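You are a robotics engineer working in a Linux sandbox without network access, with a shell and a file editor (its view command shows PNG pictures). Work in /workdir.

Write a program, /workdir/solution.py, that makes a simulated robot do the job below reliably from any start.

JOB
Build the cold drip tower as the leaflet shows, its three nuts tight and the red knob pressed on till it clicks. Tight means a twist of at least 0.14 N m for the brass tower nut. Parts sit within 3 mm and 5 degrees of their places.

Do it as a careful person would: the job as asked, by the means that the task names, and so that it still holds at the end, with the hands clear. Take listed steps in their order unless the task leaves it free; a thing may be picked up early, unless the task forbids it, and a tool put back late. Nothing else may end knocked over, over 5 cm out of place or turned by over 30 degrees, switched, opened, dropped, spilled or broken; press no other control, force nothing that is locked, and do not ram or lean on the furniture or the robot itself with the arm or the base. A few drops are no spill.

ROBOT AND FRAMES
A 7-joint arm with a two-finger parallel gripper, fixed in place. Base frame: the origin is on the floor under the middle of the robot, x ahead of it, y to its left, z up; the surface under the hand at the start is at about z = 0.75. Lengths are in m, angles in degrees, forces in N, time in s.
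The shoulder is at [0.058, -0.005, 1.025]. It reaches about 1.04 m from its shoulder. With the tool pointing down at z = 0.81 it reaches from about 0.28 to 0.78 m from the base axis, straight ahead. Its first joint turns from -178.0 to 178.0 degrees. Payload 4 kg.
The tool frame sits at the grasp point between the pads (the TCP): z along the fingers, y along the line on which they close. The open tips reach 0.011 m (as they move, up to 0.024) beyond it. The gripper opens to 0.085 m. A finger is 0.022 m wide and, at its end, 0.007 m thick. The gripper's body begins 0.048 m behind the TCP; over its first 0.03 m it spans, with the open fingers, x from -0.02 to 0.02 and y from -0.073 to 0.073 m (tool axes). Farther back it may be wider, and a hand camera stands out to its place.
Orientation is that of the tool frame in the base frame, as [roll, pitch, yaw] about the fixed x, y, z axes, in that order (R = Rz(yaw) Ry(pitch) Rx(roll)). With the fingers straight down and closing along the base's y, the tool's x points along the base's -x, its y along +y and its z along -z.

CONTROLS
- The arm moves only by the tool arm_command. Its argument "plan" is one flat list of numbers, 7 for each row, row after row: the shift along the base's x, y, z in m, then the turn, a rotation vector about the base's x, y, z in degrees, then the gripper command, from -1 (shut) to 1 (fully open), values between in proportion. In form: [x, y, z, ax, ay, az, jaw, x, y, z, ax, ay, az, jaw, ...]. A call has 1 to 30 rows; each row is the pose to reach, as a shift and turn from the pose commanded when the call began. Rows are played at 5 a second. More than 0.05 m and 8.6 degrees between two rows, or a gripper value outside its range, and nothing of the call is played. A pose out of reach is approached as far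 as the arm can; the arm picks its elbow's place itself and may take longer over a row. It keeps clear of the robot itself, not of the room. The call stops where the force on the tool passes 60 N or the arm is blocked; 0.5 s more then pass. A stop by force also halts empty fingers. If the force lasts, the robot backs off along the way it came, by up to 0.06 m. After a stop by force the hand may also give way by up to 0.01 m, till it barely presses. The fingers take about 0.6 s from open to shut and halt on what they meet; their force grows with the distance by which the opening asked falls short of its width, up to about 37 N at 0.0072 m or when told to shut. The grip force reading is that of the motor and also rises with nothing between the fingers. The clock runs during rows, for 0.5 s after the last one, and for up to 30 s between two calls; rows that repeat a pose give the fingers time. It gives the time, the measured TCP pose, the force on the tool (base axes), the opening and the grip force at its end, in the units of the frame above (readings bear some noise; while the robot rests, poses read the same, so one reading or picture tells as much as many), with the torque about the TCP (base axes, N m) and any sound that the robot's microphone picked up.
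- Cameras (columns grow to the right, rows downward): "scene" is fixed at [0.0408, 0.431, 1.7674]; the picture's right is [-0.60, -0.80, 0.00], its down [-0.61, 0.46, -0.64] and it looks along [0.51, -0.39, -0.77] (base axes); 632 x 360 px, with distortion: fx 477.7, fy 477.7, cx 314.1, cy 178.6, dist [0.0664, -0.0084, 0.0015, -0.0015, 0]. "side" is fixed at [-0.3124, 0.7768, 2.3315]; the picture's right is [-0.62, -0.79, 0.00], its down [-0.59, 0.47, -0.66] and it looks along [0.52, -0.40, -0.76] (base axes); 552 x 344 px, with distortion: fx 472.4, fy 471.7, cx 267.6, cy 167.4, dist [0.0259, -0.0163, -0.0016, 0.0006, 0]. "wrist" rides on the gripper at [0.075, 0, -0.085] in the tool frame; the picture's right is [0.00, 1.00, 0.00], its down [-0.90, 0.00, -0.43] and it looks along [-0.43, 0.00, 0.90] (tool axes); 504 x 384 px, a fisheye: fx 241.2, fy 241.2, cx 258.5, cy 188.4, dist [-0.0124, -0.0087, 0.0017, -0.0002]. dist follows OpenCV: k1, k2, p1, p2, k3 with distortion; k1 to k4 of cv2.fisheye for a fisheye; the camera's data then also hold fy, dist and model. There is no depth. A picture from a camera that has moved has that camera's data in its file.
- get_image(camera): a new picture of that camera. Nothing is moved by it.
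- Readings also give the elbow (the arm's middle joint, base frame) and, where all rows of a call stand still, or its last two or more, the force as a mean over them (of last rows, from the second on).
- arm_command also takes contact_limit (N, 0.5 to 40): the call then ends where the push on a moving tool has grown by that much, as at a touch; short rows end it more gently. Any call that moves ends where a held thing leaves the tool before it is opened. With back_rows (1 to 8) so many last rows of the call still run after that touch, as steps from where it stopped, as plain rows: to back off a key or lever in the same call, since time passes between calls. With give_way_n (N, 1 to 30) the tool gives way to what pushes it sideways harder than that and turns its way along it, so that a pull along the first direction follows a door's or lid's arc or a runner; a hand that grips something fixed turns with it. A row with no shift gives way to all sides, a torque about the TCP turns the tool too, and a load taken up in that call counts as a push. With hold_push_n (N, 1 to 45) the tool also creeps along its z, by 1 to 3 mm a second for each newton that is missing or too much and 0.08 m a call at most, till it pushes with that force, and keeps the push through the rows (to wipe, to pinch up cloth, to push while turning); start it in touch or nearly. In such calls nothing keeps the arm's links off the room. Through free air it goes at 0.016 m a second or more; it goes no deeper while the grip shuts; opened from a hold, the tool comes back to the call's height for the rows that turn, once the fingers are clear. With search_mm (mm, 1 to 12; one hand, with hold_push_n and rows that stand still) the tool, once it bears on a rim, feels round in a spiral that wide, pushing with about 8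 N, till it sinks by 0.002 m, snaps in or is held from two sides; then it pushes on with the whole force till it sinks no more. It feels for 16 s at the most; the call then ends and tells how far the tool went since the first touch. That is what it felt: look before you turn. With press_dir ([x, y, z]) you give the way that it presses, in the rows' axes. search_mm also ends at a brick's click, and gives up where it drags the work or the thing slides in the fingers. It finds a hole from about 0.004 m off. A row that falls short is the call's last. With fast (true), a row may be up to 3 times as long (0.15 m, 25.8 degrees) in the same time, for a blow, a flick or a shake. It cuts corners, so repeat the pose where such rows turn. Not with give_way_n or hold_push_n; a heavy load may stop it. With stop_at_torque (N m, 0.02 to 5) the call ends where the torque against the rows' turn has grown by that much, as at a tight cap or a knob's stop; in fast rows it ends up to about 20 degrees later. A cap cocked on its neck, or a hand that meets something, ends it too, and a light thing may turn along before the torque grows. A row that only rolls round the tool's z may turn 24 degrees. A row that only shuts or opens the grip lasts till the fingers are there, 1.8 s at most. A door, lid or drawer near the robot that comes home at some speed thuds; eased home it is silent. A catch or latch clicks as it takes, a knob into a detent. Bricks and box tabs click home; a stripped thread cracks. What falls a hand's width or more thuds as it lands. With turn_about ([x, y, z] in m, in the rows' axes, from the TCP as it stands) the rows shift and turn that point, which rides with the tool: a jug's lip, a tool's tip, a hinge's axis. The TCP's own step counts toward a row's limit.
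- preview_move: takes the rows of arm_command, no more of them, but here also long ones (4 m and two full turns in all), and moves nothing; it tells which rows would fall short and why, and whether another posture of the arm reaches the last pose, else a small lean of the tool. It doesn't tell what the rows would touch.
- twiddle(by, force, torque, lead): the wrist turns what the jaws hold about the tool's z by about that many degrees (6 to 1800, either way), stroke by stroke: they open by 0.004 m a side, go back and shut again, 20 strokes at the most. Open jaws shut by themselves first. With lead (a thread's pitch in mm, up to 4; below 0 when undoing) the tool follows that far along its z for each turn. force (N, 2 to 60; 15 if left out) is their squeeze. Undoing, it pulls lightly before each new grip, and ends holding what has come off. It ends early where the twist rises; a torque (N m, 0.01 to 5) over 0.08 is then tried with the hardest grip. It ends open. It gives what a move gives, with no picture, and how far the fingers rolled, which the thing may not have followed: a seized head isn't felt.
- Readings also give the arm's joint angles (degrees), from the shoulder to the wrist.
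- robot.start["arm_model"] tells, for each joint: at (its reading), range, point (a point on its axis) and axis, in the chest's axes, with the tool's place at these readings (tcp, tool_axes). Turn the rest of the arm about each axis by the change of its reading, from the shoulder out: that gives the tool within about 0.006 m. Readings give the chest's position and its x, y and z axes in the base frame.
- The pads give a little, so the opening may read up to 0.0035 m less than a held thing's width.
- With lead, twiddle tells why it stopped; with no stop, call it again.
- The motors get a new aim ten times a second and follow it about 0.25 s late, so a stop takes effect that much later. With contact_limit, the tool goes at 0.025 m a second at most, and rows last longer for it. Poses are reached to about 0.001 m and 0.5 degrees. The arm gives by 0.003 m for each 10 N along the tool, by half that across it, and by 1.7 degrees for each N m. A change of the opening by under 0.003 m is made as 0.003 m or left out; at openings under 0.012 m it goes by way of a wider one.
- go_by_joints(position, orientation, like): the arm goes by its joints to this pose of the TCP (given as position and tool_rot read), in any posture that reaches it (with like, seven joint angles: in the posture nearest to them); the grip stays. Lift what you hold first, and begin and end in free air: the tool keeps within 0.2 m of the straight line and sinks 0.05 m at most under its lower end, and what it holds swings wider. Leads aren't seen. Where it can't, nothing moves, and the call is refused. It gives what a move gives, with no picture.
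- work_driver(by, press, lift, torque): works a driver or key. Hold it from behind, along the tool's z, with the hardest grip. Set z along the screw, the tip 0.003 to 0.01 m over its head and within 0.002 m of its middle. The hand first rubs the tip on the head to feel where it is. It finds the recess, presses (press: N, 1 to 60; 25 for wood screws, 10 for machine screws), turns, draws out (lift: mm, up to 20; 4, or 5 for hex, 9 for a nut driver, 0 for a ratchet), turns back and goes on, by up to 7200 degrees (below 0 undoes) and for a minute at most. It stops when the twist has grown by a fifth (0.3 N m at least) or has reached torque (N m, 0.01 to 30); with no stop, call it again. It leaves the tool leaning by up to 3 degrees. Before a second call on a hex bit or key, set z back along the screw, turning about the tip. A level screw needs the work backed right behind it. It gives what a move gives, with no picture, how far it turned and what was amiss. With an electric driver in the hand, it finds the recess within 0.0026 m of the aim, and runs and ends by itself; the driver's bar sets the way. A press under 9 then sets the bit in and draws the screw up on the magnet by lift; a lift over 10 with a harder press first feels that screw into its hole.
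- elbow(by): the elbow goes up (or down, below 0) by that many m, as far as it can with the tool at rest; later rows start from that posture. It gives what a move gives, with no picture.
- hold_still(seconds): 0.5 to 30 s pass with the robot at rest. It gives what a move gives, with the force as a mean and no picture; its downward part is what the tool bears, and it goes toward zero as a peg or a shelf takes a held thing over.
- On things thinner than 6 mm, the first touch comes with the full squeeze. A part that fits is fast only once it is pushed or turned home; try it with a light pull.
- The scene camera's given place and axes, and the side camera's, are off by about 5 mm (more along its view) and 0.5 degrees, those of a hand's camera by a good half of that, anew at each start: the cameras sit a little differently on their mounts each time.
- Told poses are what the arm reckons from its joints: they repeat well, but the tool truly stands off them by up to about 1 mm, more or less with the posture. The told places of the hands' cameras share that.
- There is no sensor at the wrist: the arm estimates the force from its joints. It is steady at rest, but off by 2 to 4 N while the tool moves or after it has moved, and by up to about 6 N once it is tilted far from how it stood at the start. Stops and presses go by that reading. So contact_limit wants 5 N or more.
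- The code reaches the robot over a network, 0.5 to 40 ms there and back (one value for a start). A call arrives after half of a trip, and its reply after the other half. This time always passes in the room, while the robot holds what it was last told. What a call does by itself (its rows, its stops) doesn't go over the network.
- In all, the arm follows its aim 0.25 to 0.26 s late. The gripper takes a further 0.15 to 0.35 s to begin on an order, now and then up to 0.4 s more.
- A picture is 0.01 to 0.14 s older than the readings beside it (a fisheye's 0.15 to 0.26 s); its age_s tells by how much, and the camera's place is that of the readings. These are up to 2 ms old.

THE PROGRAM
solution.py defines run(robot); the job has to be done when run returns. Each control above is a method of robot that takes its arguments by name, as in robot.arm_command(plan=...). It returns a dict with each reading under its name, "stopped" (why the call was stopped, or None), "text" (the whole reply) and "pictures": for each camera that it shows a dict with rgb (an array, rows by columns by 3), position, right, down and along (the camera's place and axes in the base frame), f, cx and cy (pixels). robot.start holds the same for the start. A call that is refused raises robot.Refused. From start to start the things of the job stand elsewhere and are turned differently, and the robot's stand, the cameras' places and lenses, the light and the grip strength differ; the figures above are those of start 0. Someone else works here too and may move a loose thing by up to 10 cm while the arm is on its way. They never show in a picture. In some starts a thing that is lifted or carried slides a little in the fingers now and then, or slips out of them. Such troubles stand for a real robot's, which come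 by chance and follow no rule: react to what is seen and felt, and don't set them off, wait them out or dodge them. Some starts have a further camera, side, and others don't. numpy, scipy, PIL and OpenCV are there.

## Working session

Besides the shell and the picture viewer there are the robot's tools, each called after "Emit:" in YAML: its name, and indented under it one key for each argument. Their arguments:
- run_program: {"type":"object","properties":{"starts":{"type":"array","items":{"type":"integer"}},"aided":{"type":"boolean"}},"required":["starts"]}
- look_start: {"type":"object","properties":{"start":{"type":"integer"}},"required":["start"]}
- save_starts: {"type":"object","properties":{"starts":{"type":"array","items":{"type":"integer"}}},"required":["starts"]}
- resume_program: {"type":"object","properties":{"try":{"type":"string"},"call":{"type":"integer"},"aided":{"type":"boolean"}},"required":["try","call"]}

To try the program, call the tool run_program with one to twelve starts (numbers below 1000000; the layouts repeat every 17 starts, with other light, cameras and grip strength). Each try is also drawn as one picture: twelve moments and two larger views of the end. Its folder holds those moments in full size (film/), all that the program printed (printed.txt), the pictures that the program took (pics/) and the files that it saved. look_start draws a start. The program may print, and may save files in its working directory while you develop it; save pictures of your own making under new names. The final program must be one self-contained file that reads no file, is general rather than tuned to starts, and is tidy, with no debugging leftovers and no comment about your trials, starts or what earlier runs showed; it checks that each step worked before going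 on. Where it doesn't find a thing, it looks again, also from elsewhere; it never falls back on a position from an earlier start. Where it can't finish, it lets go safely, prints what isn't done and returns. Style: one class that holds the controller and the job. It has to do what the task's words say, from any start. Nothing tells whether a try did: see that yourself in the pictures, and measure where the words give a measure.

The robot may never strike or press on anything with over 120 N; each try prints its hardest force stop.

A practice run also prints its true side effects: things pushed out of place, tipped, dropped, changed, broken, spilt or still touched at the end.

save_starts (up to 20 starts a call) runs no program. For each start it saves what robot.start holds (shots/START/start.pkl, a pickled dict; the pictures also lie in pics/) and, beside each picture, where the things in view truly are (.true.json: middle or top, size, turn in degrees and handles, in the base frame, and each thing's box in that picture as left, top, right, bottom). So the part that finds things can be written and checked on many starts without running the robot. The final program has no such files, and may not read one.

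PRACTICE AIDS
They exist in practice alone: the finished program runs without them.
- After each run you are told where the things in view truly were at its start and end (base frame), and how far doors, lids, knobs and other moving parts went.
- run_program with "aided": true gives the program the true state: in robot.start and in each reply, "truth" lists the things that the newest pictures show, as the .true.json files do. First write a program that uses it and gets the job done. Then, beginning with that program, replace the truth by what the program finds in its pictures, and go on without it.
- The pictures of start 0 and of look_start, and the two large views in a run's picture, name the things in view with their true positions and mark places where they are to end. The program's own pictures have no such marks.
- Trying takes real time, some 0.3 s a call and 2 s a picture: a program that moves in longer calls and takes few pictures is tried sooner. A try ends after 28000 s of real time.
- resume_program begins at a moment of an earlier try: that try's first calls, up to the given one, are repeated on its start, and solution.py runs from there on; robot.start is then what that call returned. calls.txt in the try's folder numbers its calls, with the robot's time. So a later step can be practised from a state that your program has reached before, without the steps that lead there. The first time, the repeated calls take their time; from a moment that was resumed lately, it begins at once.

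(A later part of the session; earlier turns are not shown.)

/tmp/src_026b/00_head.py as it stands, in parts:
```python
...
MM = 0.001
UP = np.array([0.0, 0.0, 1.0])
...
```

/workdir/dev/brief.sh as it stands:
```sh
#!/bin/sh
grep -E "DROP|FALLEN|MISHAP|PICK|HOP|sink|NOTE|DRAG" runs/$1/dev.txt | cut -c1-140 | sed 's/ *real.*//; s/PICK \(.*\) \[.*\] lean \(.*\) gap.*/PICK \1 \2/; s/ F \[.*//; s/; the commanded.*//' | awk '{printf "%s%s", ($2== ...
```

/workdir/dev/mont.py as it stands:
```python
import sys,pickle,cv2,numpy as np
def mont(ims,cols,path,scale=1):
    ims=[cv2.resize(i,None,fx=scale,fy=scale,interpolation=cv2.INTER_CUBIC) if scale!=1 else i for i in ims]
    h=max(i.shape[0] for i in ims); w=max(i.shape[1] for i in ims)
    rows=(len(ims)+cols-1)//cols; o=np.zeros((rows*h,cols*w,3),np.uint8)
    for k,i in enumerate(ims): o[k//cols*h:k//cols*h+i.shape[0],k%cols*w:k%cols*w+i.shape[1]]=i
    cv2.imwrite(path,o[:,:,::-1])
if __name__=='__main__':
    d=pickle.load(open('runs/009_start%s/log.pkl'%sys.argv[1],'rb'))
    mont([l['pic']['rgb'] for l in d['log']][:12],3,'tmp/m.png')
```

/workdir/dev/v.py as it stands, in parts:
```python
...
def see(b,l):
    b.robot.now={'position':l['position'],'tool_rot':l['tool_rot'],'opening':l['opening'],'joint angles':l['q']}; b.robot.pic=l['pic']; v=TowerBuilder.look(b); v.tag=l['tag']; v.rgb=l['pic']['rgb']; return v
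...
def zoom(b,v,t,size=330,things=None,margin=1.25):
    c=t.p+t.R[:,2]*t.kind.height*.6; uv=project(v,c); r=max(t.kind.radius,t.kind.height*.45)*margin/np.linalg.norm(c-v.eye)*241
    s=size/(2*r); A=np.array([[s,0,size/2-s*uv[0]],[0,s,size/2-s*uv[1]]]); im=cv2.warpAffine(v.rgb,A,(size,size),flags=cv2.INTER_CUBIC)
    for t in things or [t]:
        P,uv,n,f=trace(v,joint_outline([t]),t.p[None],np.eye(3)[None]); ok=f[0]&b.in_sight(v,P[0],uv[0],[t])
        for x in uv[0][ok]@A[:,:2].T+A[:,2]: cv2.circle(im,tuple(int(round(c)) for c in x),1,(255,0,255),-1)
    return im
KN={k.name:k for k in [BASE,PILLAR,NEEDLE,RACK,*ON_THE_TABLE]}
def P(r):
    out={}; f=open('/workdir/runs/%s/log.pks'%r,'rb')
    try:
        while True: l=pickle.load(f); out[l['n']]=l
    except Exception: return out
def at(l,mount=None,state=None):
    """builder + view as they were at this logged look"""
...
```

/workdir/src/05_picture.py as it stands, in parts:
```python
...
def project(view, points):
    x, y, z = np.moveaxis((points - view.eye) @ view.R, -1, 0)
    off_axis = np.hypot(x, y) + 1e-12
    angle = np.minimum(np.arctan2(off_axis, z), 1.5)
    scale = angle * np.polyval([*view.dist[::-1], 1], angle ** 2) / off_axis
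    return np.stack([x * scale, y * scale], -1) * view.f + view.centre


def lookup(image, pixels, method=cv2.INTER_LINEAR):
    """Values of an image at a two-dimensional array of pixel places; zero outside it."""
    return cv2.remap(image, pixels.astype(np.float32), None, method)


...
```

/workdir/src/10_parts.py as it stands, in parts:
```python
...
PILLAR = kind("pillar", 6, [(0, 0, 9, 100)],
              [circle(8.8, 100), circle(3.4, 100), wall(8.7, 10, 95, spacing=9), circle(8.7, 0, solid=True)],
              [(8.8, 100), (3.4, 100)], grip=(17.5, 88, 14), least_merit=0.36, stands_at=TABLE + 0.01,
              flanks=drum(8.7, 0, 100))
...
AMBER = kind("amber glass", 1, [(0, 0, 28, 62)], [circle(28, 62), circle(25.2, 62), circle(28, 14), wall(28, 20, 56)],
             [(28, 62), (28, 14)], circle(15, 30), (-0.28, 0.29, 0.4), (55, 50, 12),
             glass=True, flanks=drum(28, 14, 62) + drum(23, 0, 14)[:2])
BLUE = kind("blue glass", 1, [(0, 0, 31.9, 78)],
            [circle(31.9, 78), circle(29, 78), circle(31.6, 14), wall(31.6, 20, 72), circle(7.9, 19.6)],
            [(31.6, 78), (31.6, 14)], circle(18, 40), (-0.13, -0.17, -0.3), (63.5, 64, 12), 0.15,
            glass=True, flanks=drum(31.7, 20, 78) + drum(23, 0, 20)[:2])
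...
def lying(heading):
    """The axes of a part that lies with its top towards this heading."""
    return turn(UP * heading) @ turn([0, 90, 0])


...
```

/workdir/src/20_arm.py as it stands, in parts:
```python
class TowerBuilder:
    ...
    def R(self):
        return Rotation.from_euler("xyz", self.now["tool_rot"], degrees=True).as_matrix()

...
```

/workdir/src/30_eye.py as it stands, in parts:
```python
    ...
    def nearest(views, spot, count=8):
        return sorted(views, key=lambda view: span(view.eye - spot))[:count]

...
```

Emit:
run_program:
  starts: [35,37]
  aided: true

```text
start 35: the program ran to its end; ended at 1110 s after 629 calls; force stops 0; side effects: none; picture: runs/028_start35/film.png
truly, at the start (base frame, m): tower base middle [0.412, -0.451, 0.877], turned -137.0 degrees; wooden pillar middle [0.508, -0.149, 0.81], turned -154.0 degrees; wooden pillar middle [0.531, -0.195, 0.81], turned -154.0 degrees; wooden pillar middle [0.463, -0.17, 0.81], turned -154.0 degrees; ring shelf middle [0.648, -0.103, 0.756], turned 121.0 degrees; wooden pillar middle [0.486, -0.217, 0.81], turned -154.0 degrees; wooden pillar middle [0.418, -0.192, 0.81], turned -154.0 degrees; wooden pillar middle [0.441, -0.239, 0.81], turned -154.0 degrees; ring shelf middle [0.751, -0.413, 0.756], turned 118.0 degrees; banded carafe middle [0.591, -0.329, 0.785], turned -173.0 degrees; carafe funnel middle [0.103, -0.537, 0.758], turned 0.0 degrees; amber grounds glass middle [0.197, -0.344, 0.781], turned 110.0 degrees; steel filter middle [0.184, -0.805, 0.777], turned 146.0 degrees; spreader dish middle [0.236, -0.477, 0.757], turned -180.0 degrees; blue water glass middle [-0.046, -0.575, 0.789], turned -129.0 degrees; valve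 needle middle [0.386, -0.236, 0.812], turned -154.0 degrees
truly, at the end (base frame, m): tower base middle [0.412, -0.451, 0.877], turned -137.0 degrees; wooden pillar middle [0.479, 0.032, 0.8], turned 78.0 degrees; wooden pillar middle [0.534, -0.223, 0.81], turned -101.0 degrees; wooden pillar middle [0.532, -0.027, 0.764], turned 152.0 degrees; ring shelf middle [0.648, -0.103, 0.756], turned 121.0 degrees; wooden pillar middle [0.489, -0.245, 0.81], turned -121.0 degrees; wooden pillar middle [0.422, -0.22, 0.81], turned -122.0 degrees; wooden pillar middle [0.444, -0.267, 0.81], turned -152.0 degrees; ring shelf middle [0.751, -0.413, 0.756], turned 118.0 degrees; banded carafe middle [-0.025, -0.532, 0.782], turned -134.0 degrees; carafe funnel middle [0.103, -0.537, 0.758], turned 0.0 degrees; amber grounds glass middle [0.639, 0.173, 0.777], turned -30.0 degrees; steel filter middle [0.184, -0.805, 0.777], turned 146.0 degrees; spreader dish middle [0.245, -0.427, 0.757], turned 180.0 degrees; blue water glass middle [0.544, 0.06, 0.781], turned 147.0 degrees; valve needle middle [0.484, -0.025, 0.756], turned 54.0 degrees

start 37: the program ran to its end; ended at 1081 s after 646 calls; force stops 0; side effects: none; picture: runs/028_start37/film.png
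truly, at the start (base frame, m): tower base middle [0.478, -0.418, 0.877], turned -127.0 degrees; wooden pillar middle [0.569, -0.108, 0.81], turned -172.0 degrees; wooden pillar middle [0.576, -0.159, 0.81], turned -172.0 degrees; wooden pillar middle [0.519, -0.114, 0.81], turned -172.0 degrees; ring shelf middle [0.808, -0.222, 0.756], turned -49.0 degrees; wooden pillar middle [0.526, -0.166, 0.81], turned -172.0 degrees; wooden pillar middle [0.47, -0.121, 0.81], turned -172.0 degrees; wooden pillar middle [0.477, -0.173, 0.81], turned -172.0 degrees; ring shelf middle [0.686, -0.351, 0.756], turned 118.0 degrees; banded carafe middle [0.31, -0.245, 0.785], turned 167.0 degrees; carafe funnel middle [0.221, -0.337, 0.758], turned 75.0 degrees; amber grounds glass middle [0.237, -0.584, 0.781], turned 2.0 degrees; steel filter middle [0.322, -0.627, 0.777], turned 22.0 degrees; spreader dish middle [0.155, -0.636, 0.757], turned -134.0 degrees; blue water glass middle [0.188, -0.818, 0.789], turned 36.0 degrees; valve needle middle [0.426, -0.153, 0.812], turned -172.0 degrees
truly, at the end (base frame, m): tower base middle [0.478, -0.418, 0.877], turned -127.0 degrees; wooden pillar middle [0.569, -0.108, 0.81], turned -172.0 degrees; wooden pillar middle [0.576, -0.159, 0.81], turned -172.0 degrees; wooden pillar middle [0.52, -0.114, 0.81], turned -172.0 degrees; ring shelf middle [0.808, -0.222, 0.756], turned -49.0 degrees; wooden pillar middle [0.526, -0.166, 0.81], turned -172.0 degrees; wooden pillar middle [0.47, -0.121, 0.81], turned -172.0 degrees; wooden pillar middle [0.548, 0.093, 0.8], turned -176.0 degrees; ring shelf middle [0.686, -0.351, 0.756], turned 118.0 degrees; banded carafe middle [0.142, -0.445, 0.781], turned -74.0 degrees; carafe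 funnel middle [0.221, -0.337, 0.758], turned 75.0 degrees; amber grounds glass middle [0.246, -0.551, 0.781], turned 54.0 degrees; steel filter middle [0.322, -0.627, 0.777], turned 22.0 degrees; spreader dish middle [0.155, -0.636, 0.757], turned -134.0 degrees; blue water glass middle [0.057, -0.5, 0.789], turned 45.0 degrees; valve needle middle [0.426, -0.153, 0.812], turned -172.0 degrees
```

```bash
cd /workdir && dev/brief.sh 028_start35; dev/brief.sh 028_start37; tail -3 runs/028_start35/dev.txt | cut -c1-200
```

```text
 79 PICK knob 60
 129 DROP laid knob [ 34. -438. 760.6] 25.870436758860972
 188 PICK needle 70
 244 DROP laid needle [480. -26. 757.5] -23.49732622907219
 295 FALLEN needle lost at [434.1 -6.1 757.5] from #53
 410 FALLEN found False merit 0.51 [480. -26. 757.5] tilt 90.0 TRUE-EST [ 3. -0. -1.5] tilt 93
 410 PICK blue glass 60
 465 DROP laid blue glass [540. 62. 782.9] 56.49339175202273
 520 PICK amber glass 80
 575 DROP laid amber glass [640. 164. 779.] 60.068994990260656
 626 PICK pillar 60
 683 DROP laid pillar [534. -34. 760.] -135.62235777134663
 736 FALLEN pillar lost at [569.7 1. 760. ] from #115
 786 FALLEN found False merit 0.65 [ 472.6 -154.6 766.2] tilt 99.0 TRUE-EST [ 0.4 0.6 -0.2] tilt 99
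 786 PICK pillar -39 | 831 sink True off [-0.2 -0.4 -2.5] | 835 NOTE restage True
 835 PICK carafe 60
 882 DROP laid carafe [ -20. -528. 782.7] -43.075378770741956
 935 FALLEN carafe lost at [ -45.6 -504.1 782.7] from #142
 935 FALLEN found False merit 0.64 [ -20. -528. 782.7] tilt 90.0 TRUE-EST [-5. -4. -0.7] tilt 90
 935 PICK nut 48
 999 DROP laid nut [644. 64. 761.5] 150.7305400683276
1072 FALLEN nut lost at [650.5 60.4 761.5] from #159
1110 FALLEN found False merit 0.76 [644. 64. 761.5] tilt 90.0 

 78 PICK needle 70 | 111 MISHAP the fingers did not close on the needle
 176 PICK carafe 60
 237 DROP laid carafe [ 132. -422. 782.7] -162.33726021065317
 287 FALLEN carafe lost at [ 165.4 -411.4 782.7] from #50
 287 FALLEN found False merit 0.60 [ 132. -422. 782.7] tilt 90.0 TRUE-EST [ 3. -8. -0.7] tilt 90
 287 PICK blue glass 60
 357 DROP laid blue glass [ 22. -578. 782.9] -177.77273853723418
 413 FALLEN blue glass lost at [ 61. -576.5 782.9] from #68
 461 FALLEN found True merit 0.42 [ 22. -584.5 782.5] tilt 89.3 TRUE-EST [ 1. -0.5 -0.5] tilt 90
 461 PICK blue glass -29 | 502 sink True off [-0.8 -0.3 12.5] | 506 NOTE restage True
 506 PICK nut 48 | 533 MISHAP stopped in row 6: the held thing left the tool
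 585 PICK knob 60
 629 DROP laid knob [ 262. -452. 760.6] -134.6861076187831
 680 PICK pillar 70
 730 DROP laid pillar [624. 114. 760.] 111.99756792002958
 786 FALLEN pillar lost at [642.7 67.6 760. ] from #131
 838 FALLEN found True merit 0.70 [620.4 111.9 760. ] tilt 91.4 TRUE-EST [ 0.6 1.1 -2. ] tilt 90
 838 PICK pillar -31 | 880 sink True off [0.5 0.6 0.5] | 883 NOTE restage True
 883 PICK amber glass 60
 926 DROP laid amber glass [ -72. -564. 779.] 119.9050567455959
 982 FALLEN amber glass lost at [ -56.5 -590.9 779. ] from #157
1031 FALLEN found True merit 0.70 [ -71. -562.5 778. ] tilt 89.7 TRUE-EST [ 1. -1.5 -0. ] tilt 90
1031 PICK amber glass -30 |1078 sink True off [ 0.3 -0.8 -1.1] |1081 NOTE restage True
1110    FALLEN found False merit 0.76 [644.   64.  761.5] tilt 90.0 
1110    mount [ 0.6  0.6  5.2 -0.3  0.4 -2. ] base 0.572 pill 0.71 pill 0.71 pill 0.71 pill 0.70 shel 0.86 shel 0.85 dish 0.93 funn 0.89 lid 0.61 ambe 0.30 nut 0.70 nut 0.67 knob 0.59 filt 0.57
1110 END real 821
```

```bash
cd /workdir && awk '$1>=185 && $1<=300 || $1>=620 && $1<=700' runs/028_start35/dev.txt | cut -c1-170 | tr -s ' ' | grep -v "down to"; grep mount runs/028_start35/dev.txt | cut -c60-250;  grep mount runs/028_start37/dev.txt | cut -c60-250; awk '$1>=76 && $1<=112 || $1>=505 && $1<=535' runs/028_start37/dev.txt | cut -c1-170 | tr -s ' '
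```

```text
 188 mount [ 0.6 0.6 5.2 -0.3 0.4 -2. ] base 0.572 pill 0.73 pill 0.73 pill 0.72 pill 0.71 pill 0.68 pill 0.67 need 0.51 shel 0.89 shel 0.86 dish 0.94 funn 0.88 amb
 188 PICK needle [ 386.1 -236.1] lean 70 gap 12.0 [-88. 42. -0. 136. 98. -70. -2.] real 135 call 128
 213 #36 confirm needle 1 agree 0.50 moved [-0.4 0.3] 0.0 TRUE-EST [ 0.3 -0.2 0. ] tilt 0
 217 #37 confirm needle 1 agree 0.53 moved [ 0.8 -0.1] -0.0 TRUE-EST [-0.5 -0. 0. ] tilt 0
 222 gripped TRUE-EST [-2.8 -8.1 4. ] tilt 9 traced 7 grip-plan [1.1 1.3 2.6]
 223 #39 lifted agree 0.21 TRUE-EST [-2.7 2.3 2.8] tilt 8
 236 by joints True [ 26. -14. 58. 1. -43. -6. 33.]
 244 DROP laid needle [480. -26. 757.5] -23.49732622907219
 244 SURVEY from #40
 272 by joints True [ 51. 3. 37. 1. 21. -4. -23.]
 274 #46 confirm base 1 agree 0.77 moved [ 0. -0.1] 0.0 TRUE-EST [ 0.2 -0.3 0. ] tilt 0 yaw -0.3
 274 #46 confirm base 1 agree 0.76 moved [-0. 0.] -0.0 TRUE-EST [ 0.2 -0.3 0. ] tilt 0 yaw -0.3
 295 FALLEN needle lost at [434.1 -6.1 757.5] from #53
 626 mount [ 0.6 0.6 5.2 -0.3 0.4 -2. ] base 0.572 pill 0.72 pill 0.69 pill 0.69 pill 0.68 pill 0.65 shel 0.86 shel 0.86 dish 0.93 funn 0.89 cara 0.66 lid 0.62 ambe
 626 PICK pillar [ 466.2 -198. ] lean 60 gap 12.0 [ 12. 32. 1. 140. -76. -57. 9.] real 439 call 374
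 653 #97 confirm pillar 1 agree 0.63 moved [-0.1 0.2] 0.0 TRUE-EST [-0.1 -0.3 0. ] tilt 0
 657 #98 confirm pillar 1 agree 0.57 moved [-0.3 0.1] 0.0 TRUE-EST [ 0.2 -0.3 0. ] tilt 0
 662 gripped TRUE-EST [ 0. -0.2 0. ] tilt 0 traced 50 grip-plan [ 0. 0.2 -0.7]
 663 #100 lifted agree 0.69 TRUE-EST [ 0.1 -0.4 -0.3] tilt 0
 683 DROP laid pillar [534. -34. 760.] -135.62235777134663
 683 SURVEY from #101
ll 0.74 pill 0.71 pill 0.71 pill 0.70 pill 0.67 pill 0.62 need 0.46 shel 0.85 shel 0.85 dish 0.91 funn 0.90 ambe 0.69 cara 0.64 lid 0.62 blue 0.47 nut 0.72 nut 0.70 knob 0.66 nut 0.64 filt 0.
ll 0.73 pill 0.73 pill 0.72 pill 0.71 pill 0.68 pill 0.67 need 0.51 shel 0.89 shel 0.86 dish 0.94 funn 0.88 ambe 0.72 cara 0.66 lid 0.59 blue 0.44 nut 0.73 nut 0.70 nut 0.68 knob 0.62 filt 0.
ll 0.73 pill 0.73 pill 0.71 pill 0.67 pill 0.58 shel 0.87 shel 0.85 dish 0.92 funn 0.87 ambe 0.69 cara 0.63 lid 0.61 blue 0.43 nut 0.77 nut 0.68 nut 0.67 knob 0.65 filt 0.50
ll 0.75 pill 0.70 pill 0.69 pill 0.69 pill 0.64 shel 0.89 shel 0.86 dish 0.92 funn 0.88 cara 0.66 ambe 0.65 lid 0.61 blue 0.16 nut 0.68 nut 0.68 nut 0.65 knob 0.64 filt 0.54
ll 0.72 pill 0.69 pill 0.69 pill 0.68 pill 0.65 shel 0.86 shel 0.86 dish 0.93 funn 0.89 cara 0.66 lid 0.62 ambe 0.28 nut 0.73 nut 0.69 nut 0.67 knob 0.63 filt 0.60
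ll 0.73 pill 0.71 pill 0.71 pill 0.68 shel 0.88 shel 0.86 dish 0.90 funn 0.87 cara 0.64 lid 0.63 nut 0.79 nut 0.68 nut 0.65 knob 0.61 filt 0.57 pill 0.65
ll 0.73 pill 0.71 pill 0.70 pill 0.69 shel 0.89 shel 0.85 dish 0.91 funn 0.90 lid 0.58 nut 0.76 nut 0.69 nut 0.67 knob 0.65 filt 0.54
ll 0.71 pill 0.71 pill 0.71 pill 0.70 shel 0.86 shel 0.85 dish 0.93 funn 0.89 lid 0.61 ambe 0.30 nut 0.70 nut 0.67 knob 0.59 filt 0.57
ll 0.74 pill 0.72 pill 0.70 pill 0.68 pill 0.66 pill 0.64 need 0.47 shel 0.86 shel 0.81 dish 0.96 funn 0.91 lid 0.82 ambe 0.71 cara 0.59 blue 0.45 nut 0.80 nut 0.80 nut 0.78 knob 0.67 filt 0.
ll 0.74 pill 0.72 pill 0.69 pill 0.68 pill 0.68 pill 0.64 need 0.49 shel 0.89 shel 0.88 dish 0.91 funn 0.88 lid 0.80 ambe 0.69 cara 0.60 blue 0.36 nut 0.78 nut 0.75 nut 0.72 knob 0.69 filt 0.
ll 0.70 pill 0.69 pill 0.67 pill 0.66 pill 0.66 pill 0.62 need 0.45 shel 0.89 shel 0.86 dish 0.95 funn 0.85 lid 0.80 ambe 0.71 blue 0.42 nut 0.82 nut 0.74 nut 0.74 knob 0.66 filt 0.58
ll 0.74 pill 0.72 pill 0.70 pill 0.70 pill 0.70 pill 0.67 need 0.45 shel 0.89 shel 0.88 dish 0.93 funn 0.87 lid 0.80 ambe 0.68 nut 0.80 nut 0.76 nut 0.75 knob 0.67 filt 0.59 blue 0.42
ll 0.73 pill 0.70 pill 0.68 pill 0.68 pill 0.66 pill 0.65 need 0.47 shel 0.87 shel 0.83 dish 0.95 funn 0.91 lid 0.80 ambe 0.69 blue 0.49 nut 0.77 nut 0.76 nut 0.67 knob 0.66 filt 0.60
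ll 0.73 pill 0.72 pill 0.70 pill 0.68 pill 0.68 pill 0.67 need 0.44 shel 0.89 shel 0.88 dish 0.95 funn 0.91 lid 0.80 ambe 0.71 blue 0.50 nut 0.82 nut 0.76 nut 0.72 knob 0.61 filt 0.60
ll 0.73 pill 0.72 pill 0.70 pill 0.69 pill 0.68 need 0.50 shel 0.89 shel 0.88 dish 0.92 funn 0.86 lid 0.80 ambe 0.70 blue 0.49 nut 0.77 nut 0.73 nut 0.64 knob 0.59 filt 0.56 pill 0.70
ll 0.74 pill 0.72 pill 0.70 pill 0.69 pill 0.67 need 0.48 shel 0.89 shel 0.87 dish 0.96 funn 0.89 lid 0.81 blue 0.53 nut 0.78 nut 0.76 nut 0.73 knob 0.61 filt 0.60 ambe 0.70
 78 mount [ 1.2 0.6 -2.7 2.4 4. -3.9] base 0.590 pill 0.74 pill 0.72 pill 0.70 pill 0.68 pill 0.66 pill 0.64 need 0.47 shel 0.86 shel 0.81 dish 0.96 funn 0.91 lid
 78 PICK needle [ 424.8 -153.5] lean 70 gap 12.0 [ 30. 42. 0. 141. -94. -70. -3.] real 58 call 58
 103 by joints True [-23. -4. -31. -1. -0. -22. -2.]
 105 #18 confirm needle 1 agree 0.63 moved [-0.3 -0.1] -0.0 TRUE-EST [1.4 0.6 0. ] tilt 0
 109 #19 confirm needle 1 agree 0.64 moved [-0.1 0. ] -0.0 TRUE-EST [1.5 0.6 0. ] tilt 0
 111 MISHAP the fingers did not close on the needle
 506 #77 confirm blue glass 1 agree 0.69 moved [-3.9 -0.3] 0.0 TRUE-EST [ 0.9 -1.7 0. ] tilt 0
 506 NOTE restage True
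 506 PICK nut [ 303.7 -484.7] lean 48 gap 12.0 [-62. 41. 0. 136. -3. -45. 0.] real 404 call 297
 515 #78 confirm nut 1 agree 0.81 moved [-1.5 0.6] 0.0 
 518 #79 confirm nut 1 agree 0.75 moved [0.3 0.1] 0.0 
 523 gripped traced 31 grip-plan [-1.2 -0.1 -0.1]
 524 #81 lifted agree 0.70 
 533 > heard: thud | stopped in row 6: the held thing left the tool | 'thud' foot [ 457.4 42.3 1011.1] F [-0.6 3.2 0.2] w0.0
 533 MISHAP stopped in row 6: the held thing left the tool; the commanded pose is now the measured one
```

```bash
cd /workdir && cat > dev/t38.py <<'E'
exec(open('dev/v.py').read())
ims=[]
for r in ('028_start35','028_start37'):
    ls=P(r); first=True
    for n,l in ls.items():
        if l['tag']=='survey' and ls.get(n-1,{}).get('tag') in('after',):
            pass
        if l['tag']=='survey' and ls.get(n-1,{}).get('tag')=='lifted':
            held=[x for x in ls[n-1]['things'] if x[4]][0]; k=KN[held[0]]
            import re
            m=[x for x in re.findall(r'DROP laid (.*?) \[([^\]]*)\] (\S+)',open('runs/%s/dev.txt'%r).read()) if x[0]==k.name]
            if not m or k in(PILLAR,AMBER,BLUE): continue
            c=np.array(m[0][1].split(),float)*MM; R=lying(float(m[0][2])); t=Record(kind=k,p=c-R[:,2]*k.height/2,R=R,placed=False)
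            b,_=at(ls[n]); vs=[see(b,ls[i]) for i in range(n,n+13)]; vs=b.nearest(vs,c+.0*UP,8)
            vs=sorted(vs,key=lambda v:-(lookup(v.mask,project(v,c)[None,None],0)[0,0]==2))[:3]
            ims+=[zoom(b,v,t,260,margin=2) for v in vs]; print(r,n,k.name)
ims+=[ims[0]*0]*(-len(ims)%6)
cv2.imwrite('/tmp/a.png',np.vstack([np.hstack(ims[i:i+6]) for i in range(0,len(ims),6)])[...,::-1])
E
python3 dev/t38.py
```

```text
Traceback (most recent call last):
  File "/workdir/dev/t38.py", line 15, in <module>
    vs=sorted(vs,key=lambda v:-(lookup(v.mask,project(v,c)[None,None],0)[0,0]==2))[:3]
       ~~~~~~^^^^^^^^^^^^^^^^^^^^^^^^^^^^^^^^^^^^^^^^^^^^^^^^^^^^^^^^^^^^^^^^^^^^^
  File "/workdir/dev/t38.py", line 15, in <lambda>
    vs=sorted(vs,key=lambda v:-(lookup(v.mask,project(v,c)[None,None],0)[0,0]==2))[:3]
                              ^^^^^^^^^^^^^^^^^^^^^^^^^^^^^^^^^^^^^^^^^^^^^^^^^^^
TypeError: The numpy boolean negative, the `-` operator, is not supported, use the `~` operator or the logical_not function instead.
```

View /tmp/a.png

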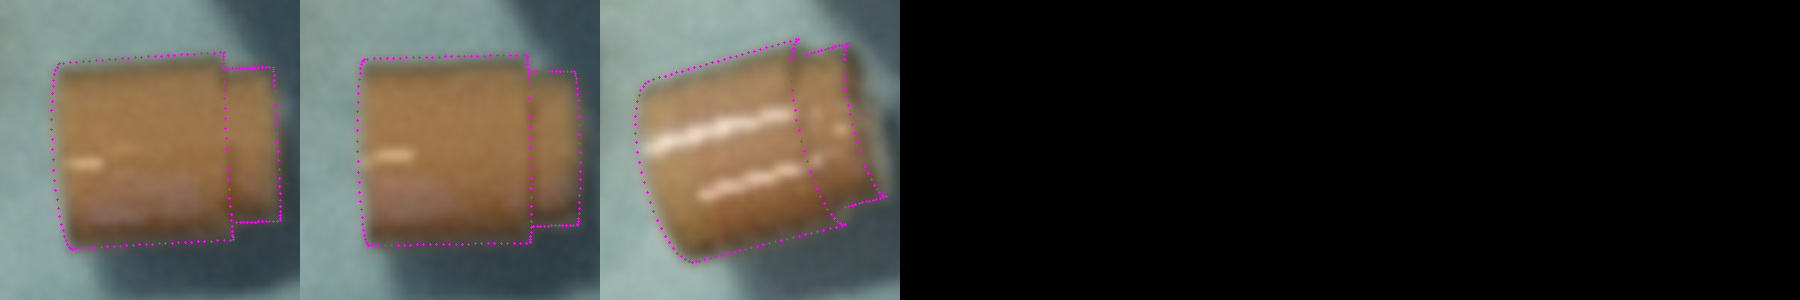

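```bash
cd /workdir && sed -i 's/key=lambda v:-(lookup(v.mask,project(v,c)\[None,None\],0)\[0,0\]==2))/key=lambda v:-int(lookup(v.mask,project(v,c)[None,None],0)[0,0]==2))/' dev/t38.py && python3 dev/t38.py && python3 - <<'E'
exec(open('/workdir/dev/v.py').read())
ls=P('028_start35'); prev=None
for n,l in ls.items():
    ps=sorted(tuple(np.round(np.array(t['centre'])*1e3).astype(int))+(t['tilt'],) for t in l['truth'] if t['name']=='wooden pillar')
    if 33<n<48: print(n,l['tag'],'%.0f'%l['clock'],(np.array(l['position'])*1e3).round(),[tuple(int(a) for a in p) for p in ps[:3]])
E
grep -n "" runs/028_start35/calls.txt | sed -n 129,150p | cut -c1-150
```

```text
028_start35 22 knob
028_start35 40 needle
028_start35 128 carafe
028_start35 146 nut
028_start37 37 carafe
028_start37 99 knob
34 survey 185 [ 148. -502. 1080.] [(418, -192, 810, 0), (441, -239, 810, 0), (463, -170, 810, 0)]
35 survey 188 [ -29. -502. 1080.] [(418, -192, 810, 0), (441, -239, 810, 0), (463, -170, 810, 0)]
36 pick 213 [ 361. -241.  918.] [(418, -192, 810, 0), (441, -239, 810, 0), (463, -170, 810, 0)]
37 pick 217 [ 360. -240.  867.] [(418, -192, 810, 0), (441, -239, 810, 0), (463, -170, 810, 0)]
38 pick 221 [ 361. -239.  866.] [(422, -204, 812, 5), (440, -253, 817, 5), (470, -188, 813, 5)]
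39 lifted 223 [ 360. -241.  918.] [(422, -220, 810, 0), (444, -267, 810, 0), (466, -198, 810, 0)]
40 survey 254 [ -96. -335. 1080.] [(422, -220, 810, 0), (444, -267, 810, 0), (466, -198, 810, 0)]
41 survey 256 [  92. -368. 1080.] [(422, -220, 810, 0), (444, -267, 810, 0), (466, -198, 810, 0)]
42 survey 259 [ 273. -304. 1080.] [(422, -220, 810, 0), (444, -267, 810, 0), (466, -198, 810, 0)]
43 survey 262 [ 395. -156. 1080.] [(422, -220, 810, 0), (444, -267, 810, 0), (466, -198, 810, 0)]
44 survey 265 [ 428.   32. 1080.] [(422, -220, 810, 0), (444, -267, 810, 0), (466, -198, 810, 0)]
45 survey 268 [ 363.  213. 1079.] [(422, -220, 810, 0), (444, -267, 810, 0), (466, -198, 810, 0)]
46 survey 274 [ 217.  336. 1079.] [(422, -220, 810, 0), (444, -267, 810, 0), (466, -198, 810, 0)]
47 survey 280 [ 570.  -19. 1080.] [(422, -220, 810, 0), (444, -267, 810, 0), (466, -198, 810, 0)]
129:129 202.9 s arm_command
130:130 207.2 s arm_command
131:131 211.3 s arm_command
132:132 212.0 s arm_command
133:133 213.1 s hold_still
134:134 213.1 s get_image
135:135 213.8 s arm_command
136:136 216.2 s arm_command
137:137 217.2 s hold_still
138:138 217.2 s get_image
139:139 218.0 s arm_command
140:140 219.6 s arm_command
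141:141 220.6 s hold_still
142:142 220.6 s get_image
143:143 221.7 s arm_command
144:144 222.7 s hold_still
145:145 222.7 s get_image
146:146 226.4 s arm_command
147:147 229.8 s arm_command
148:148 232.9 s arm_command
149:149 236.2 s go_by_joints
150:150 236.9 s arm_command
```

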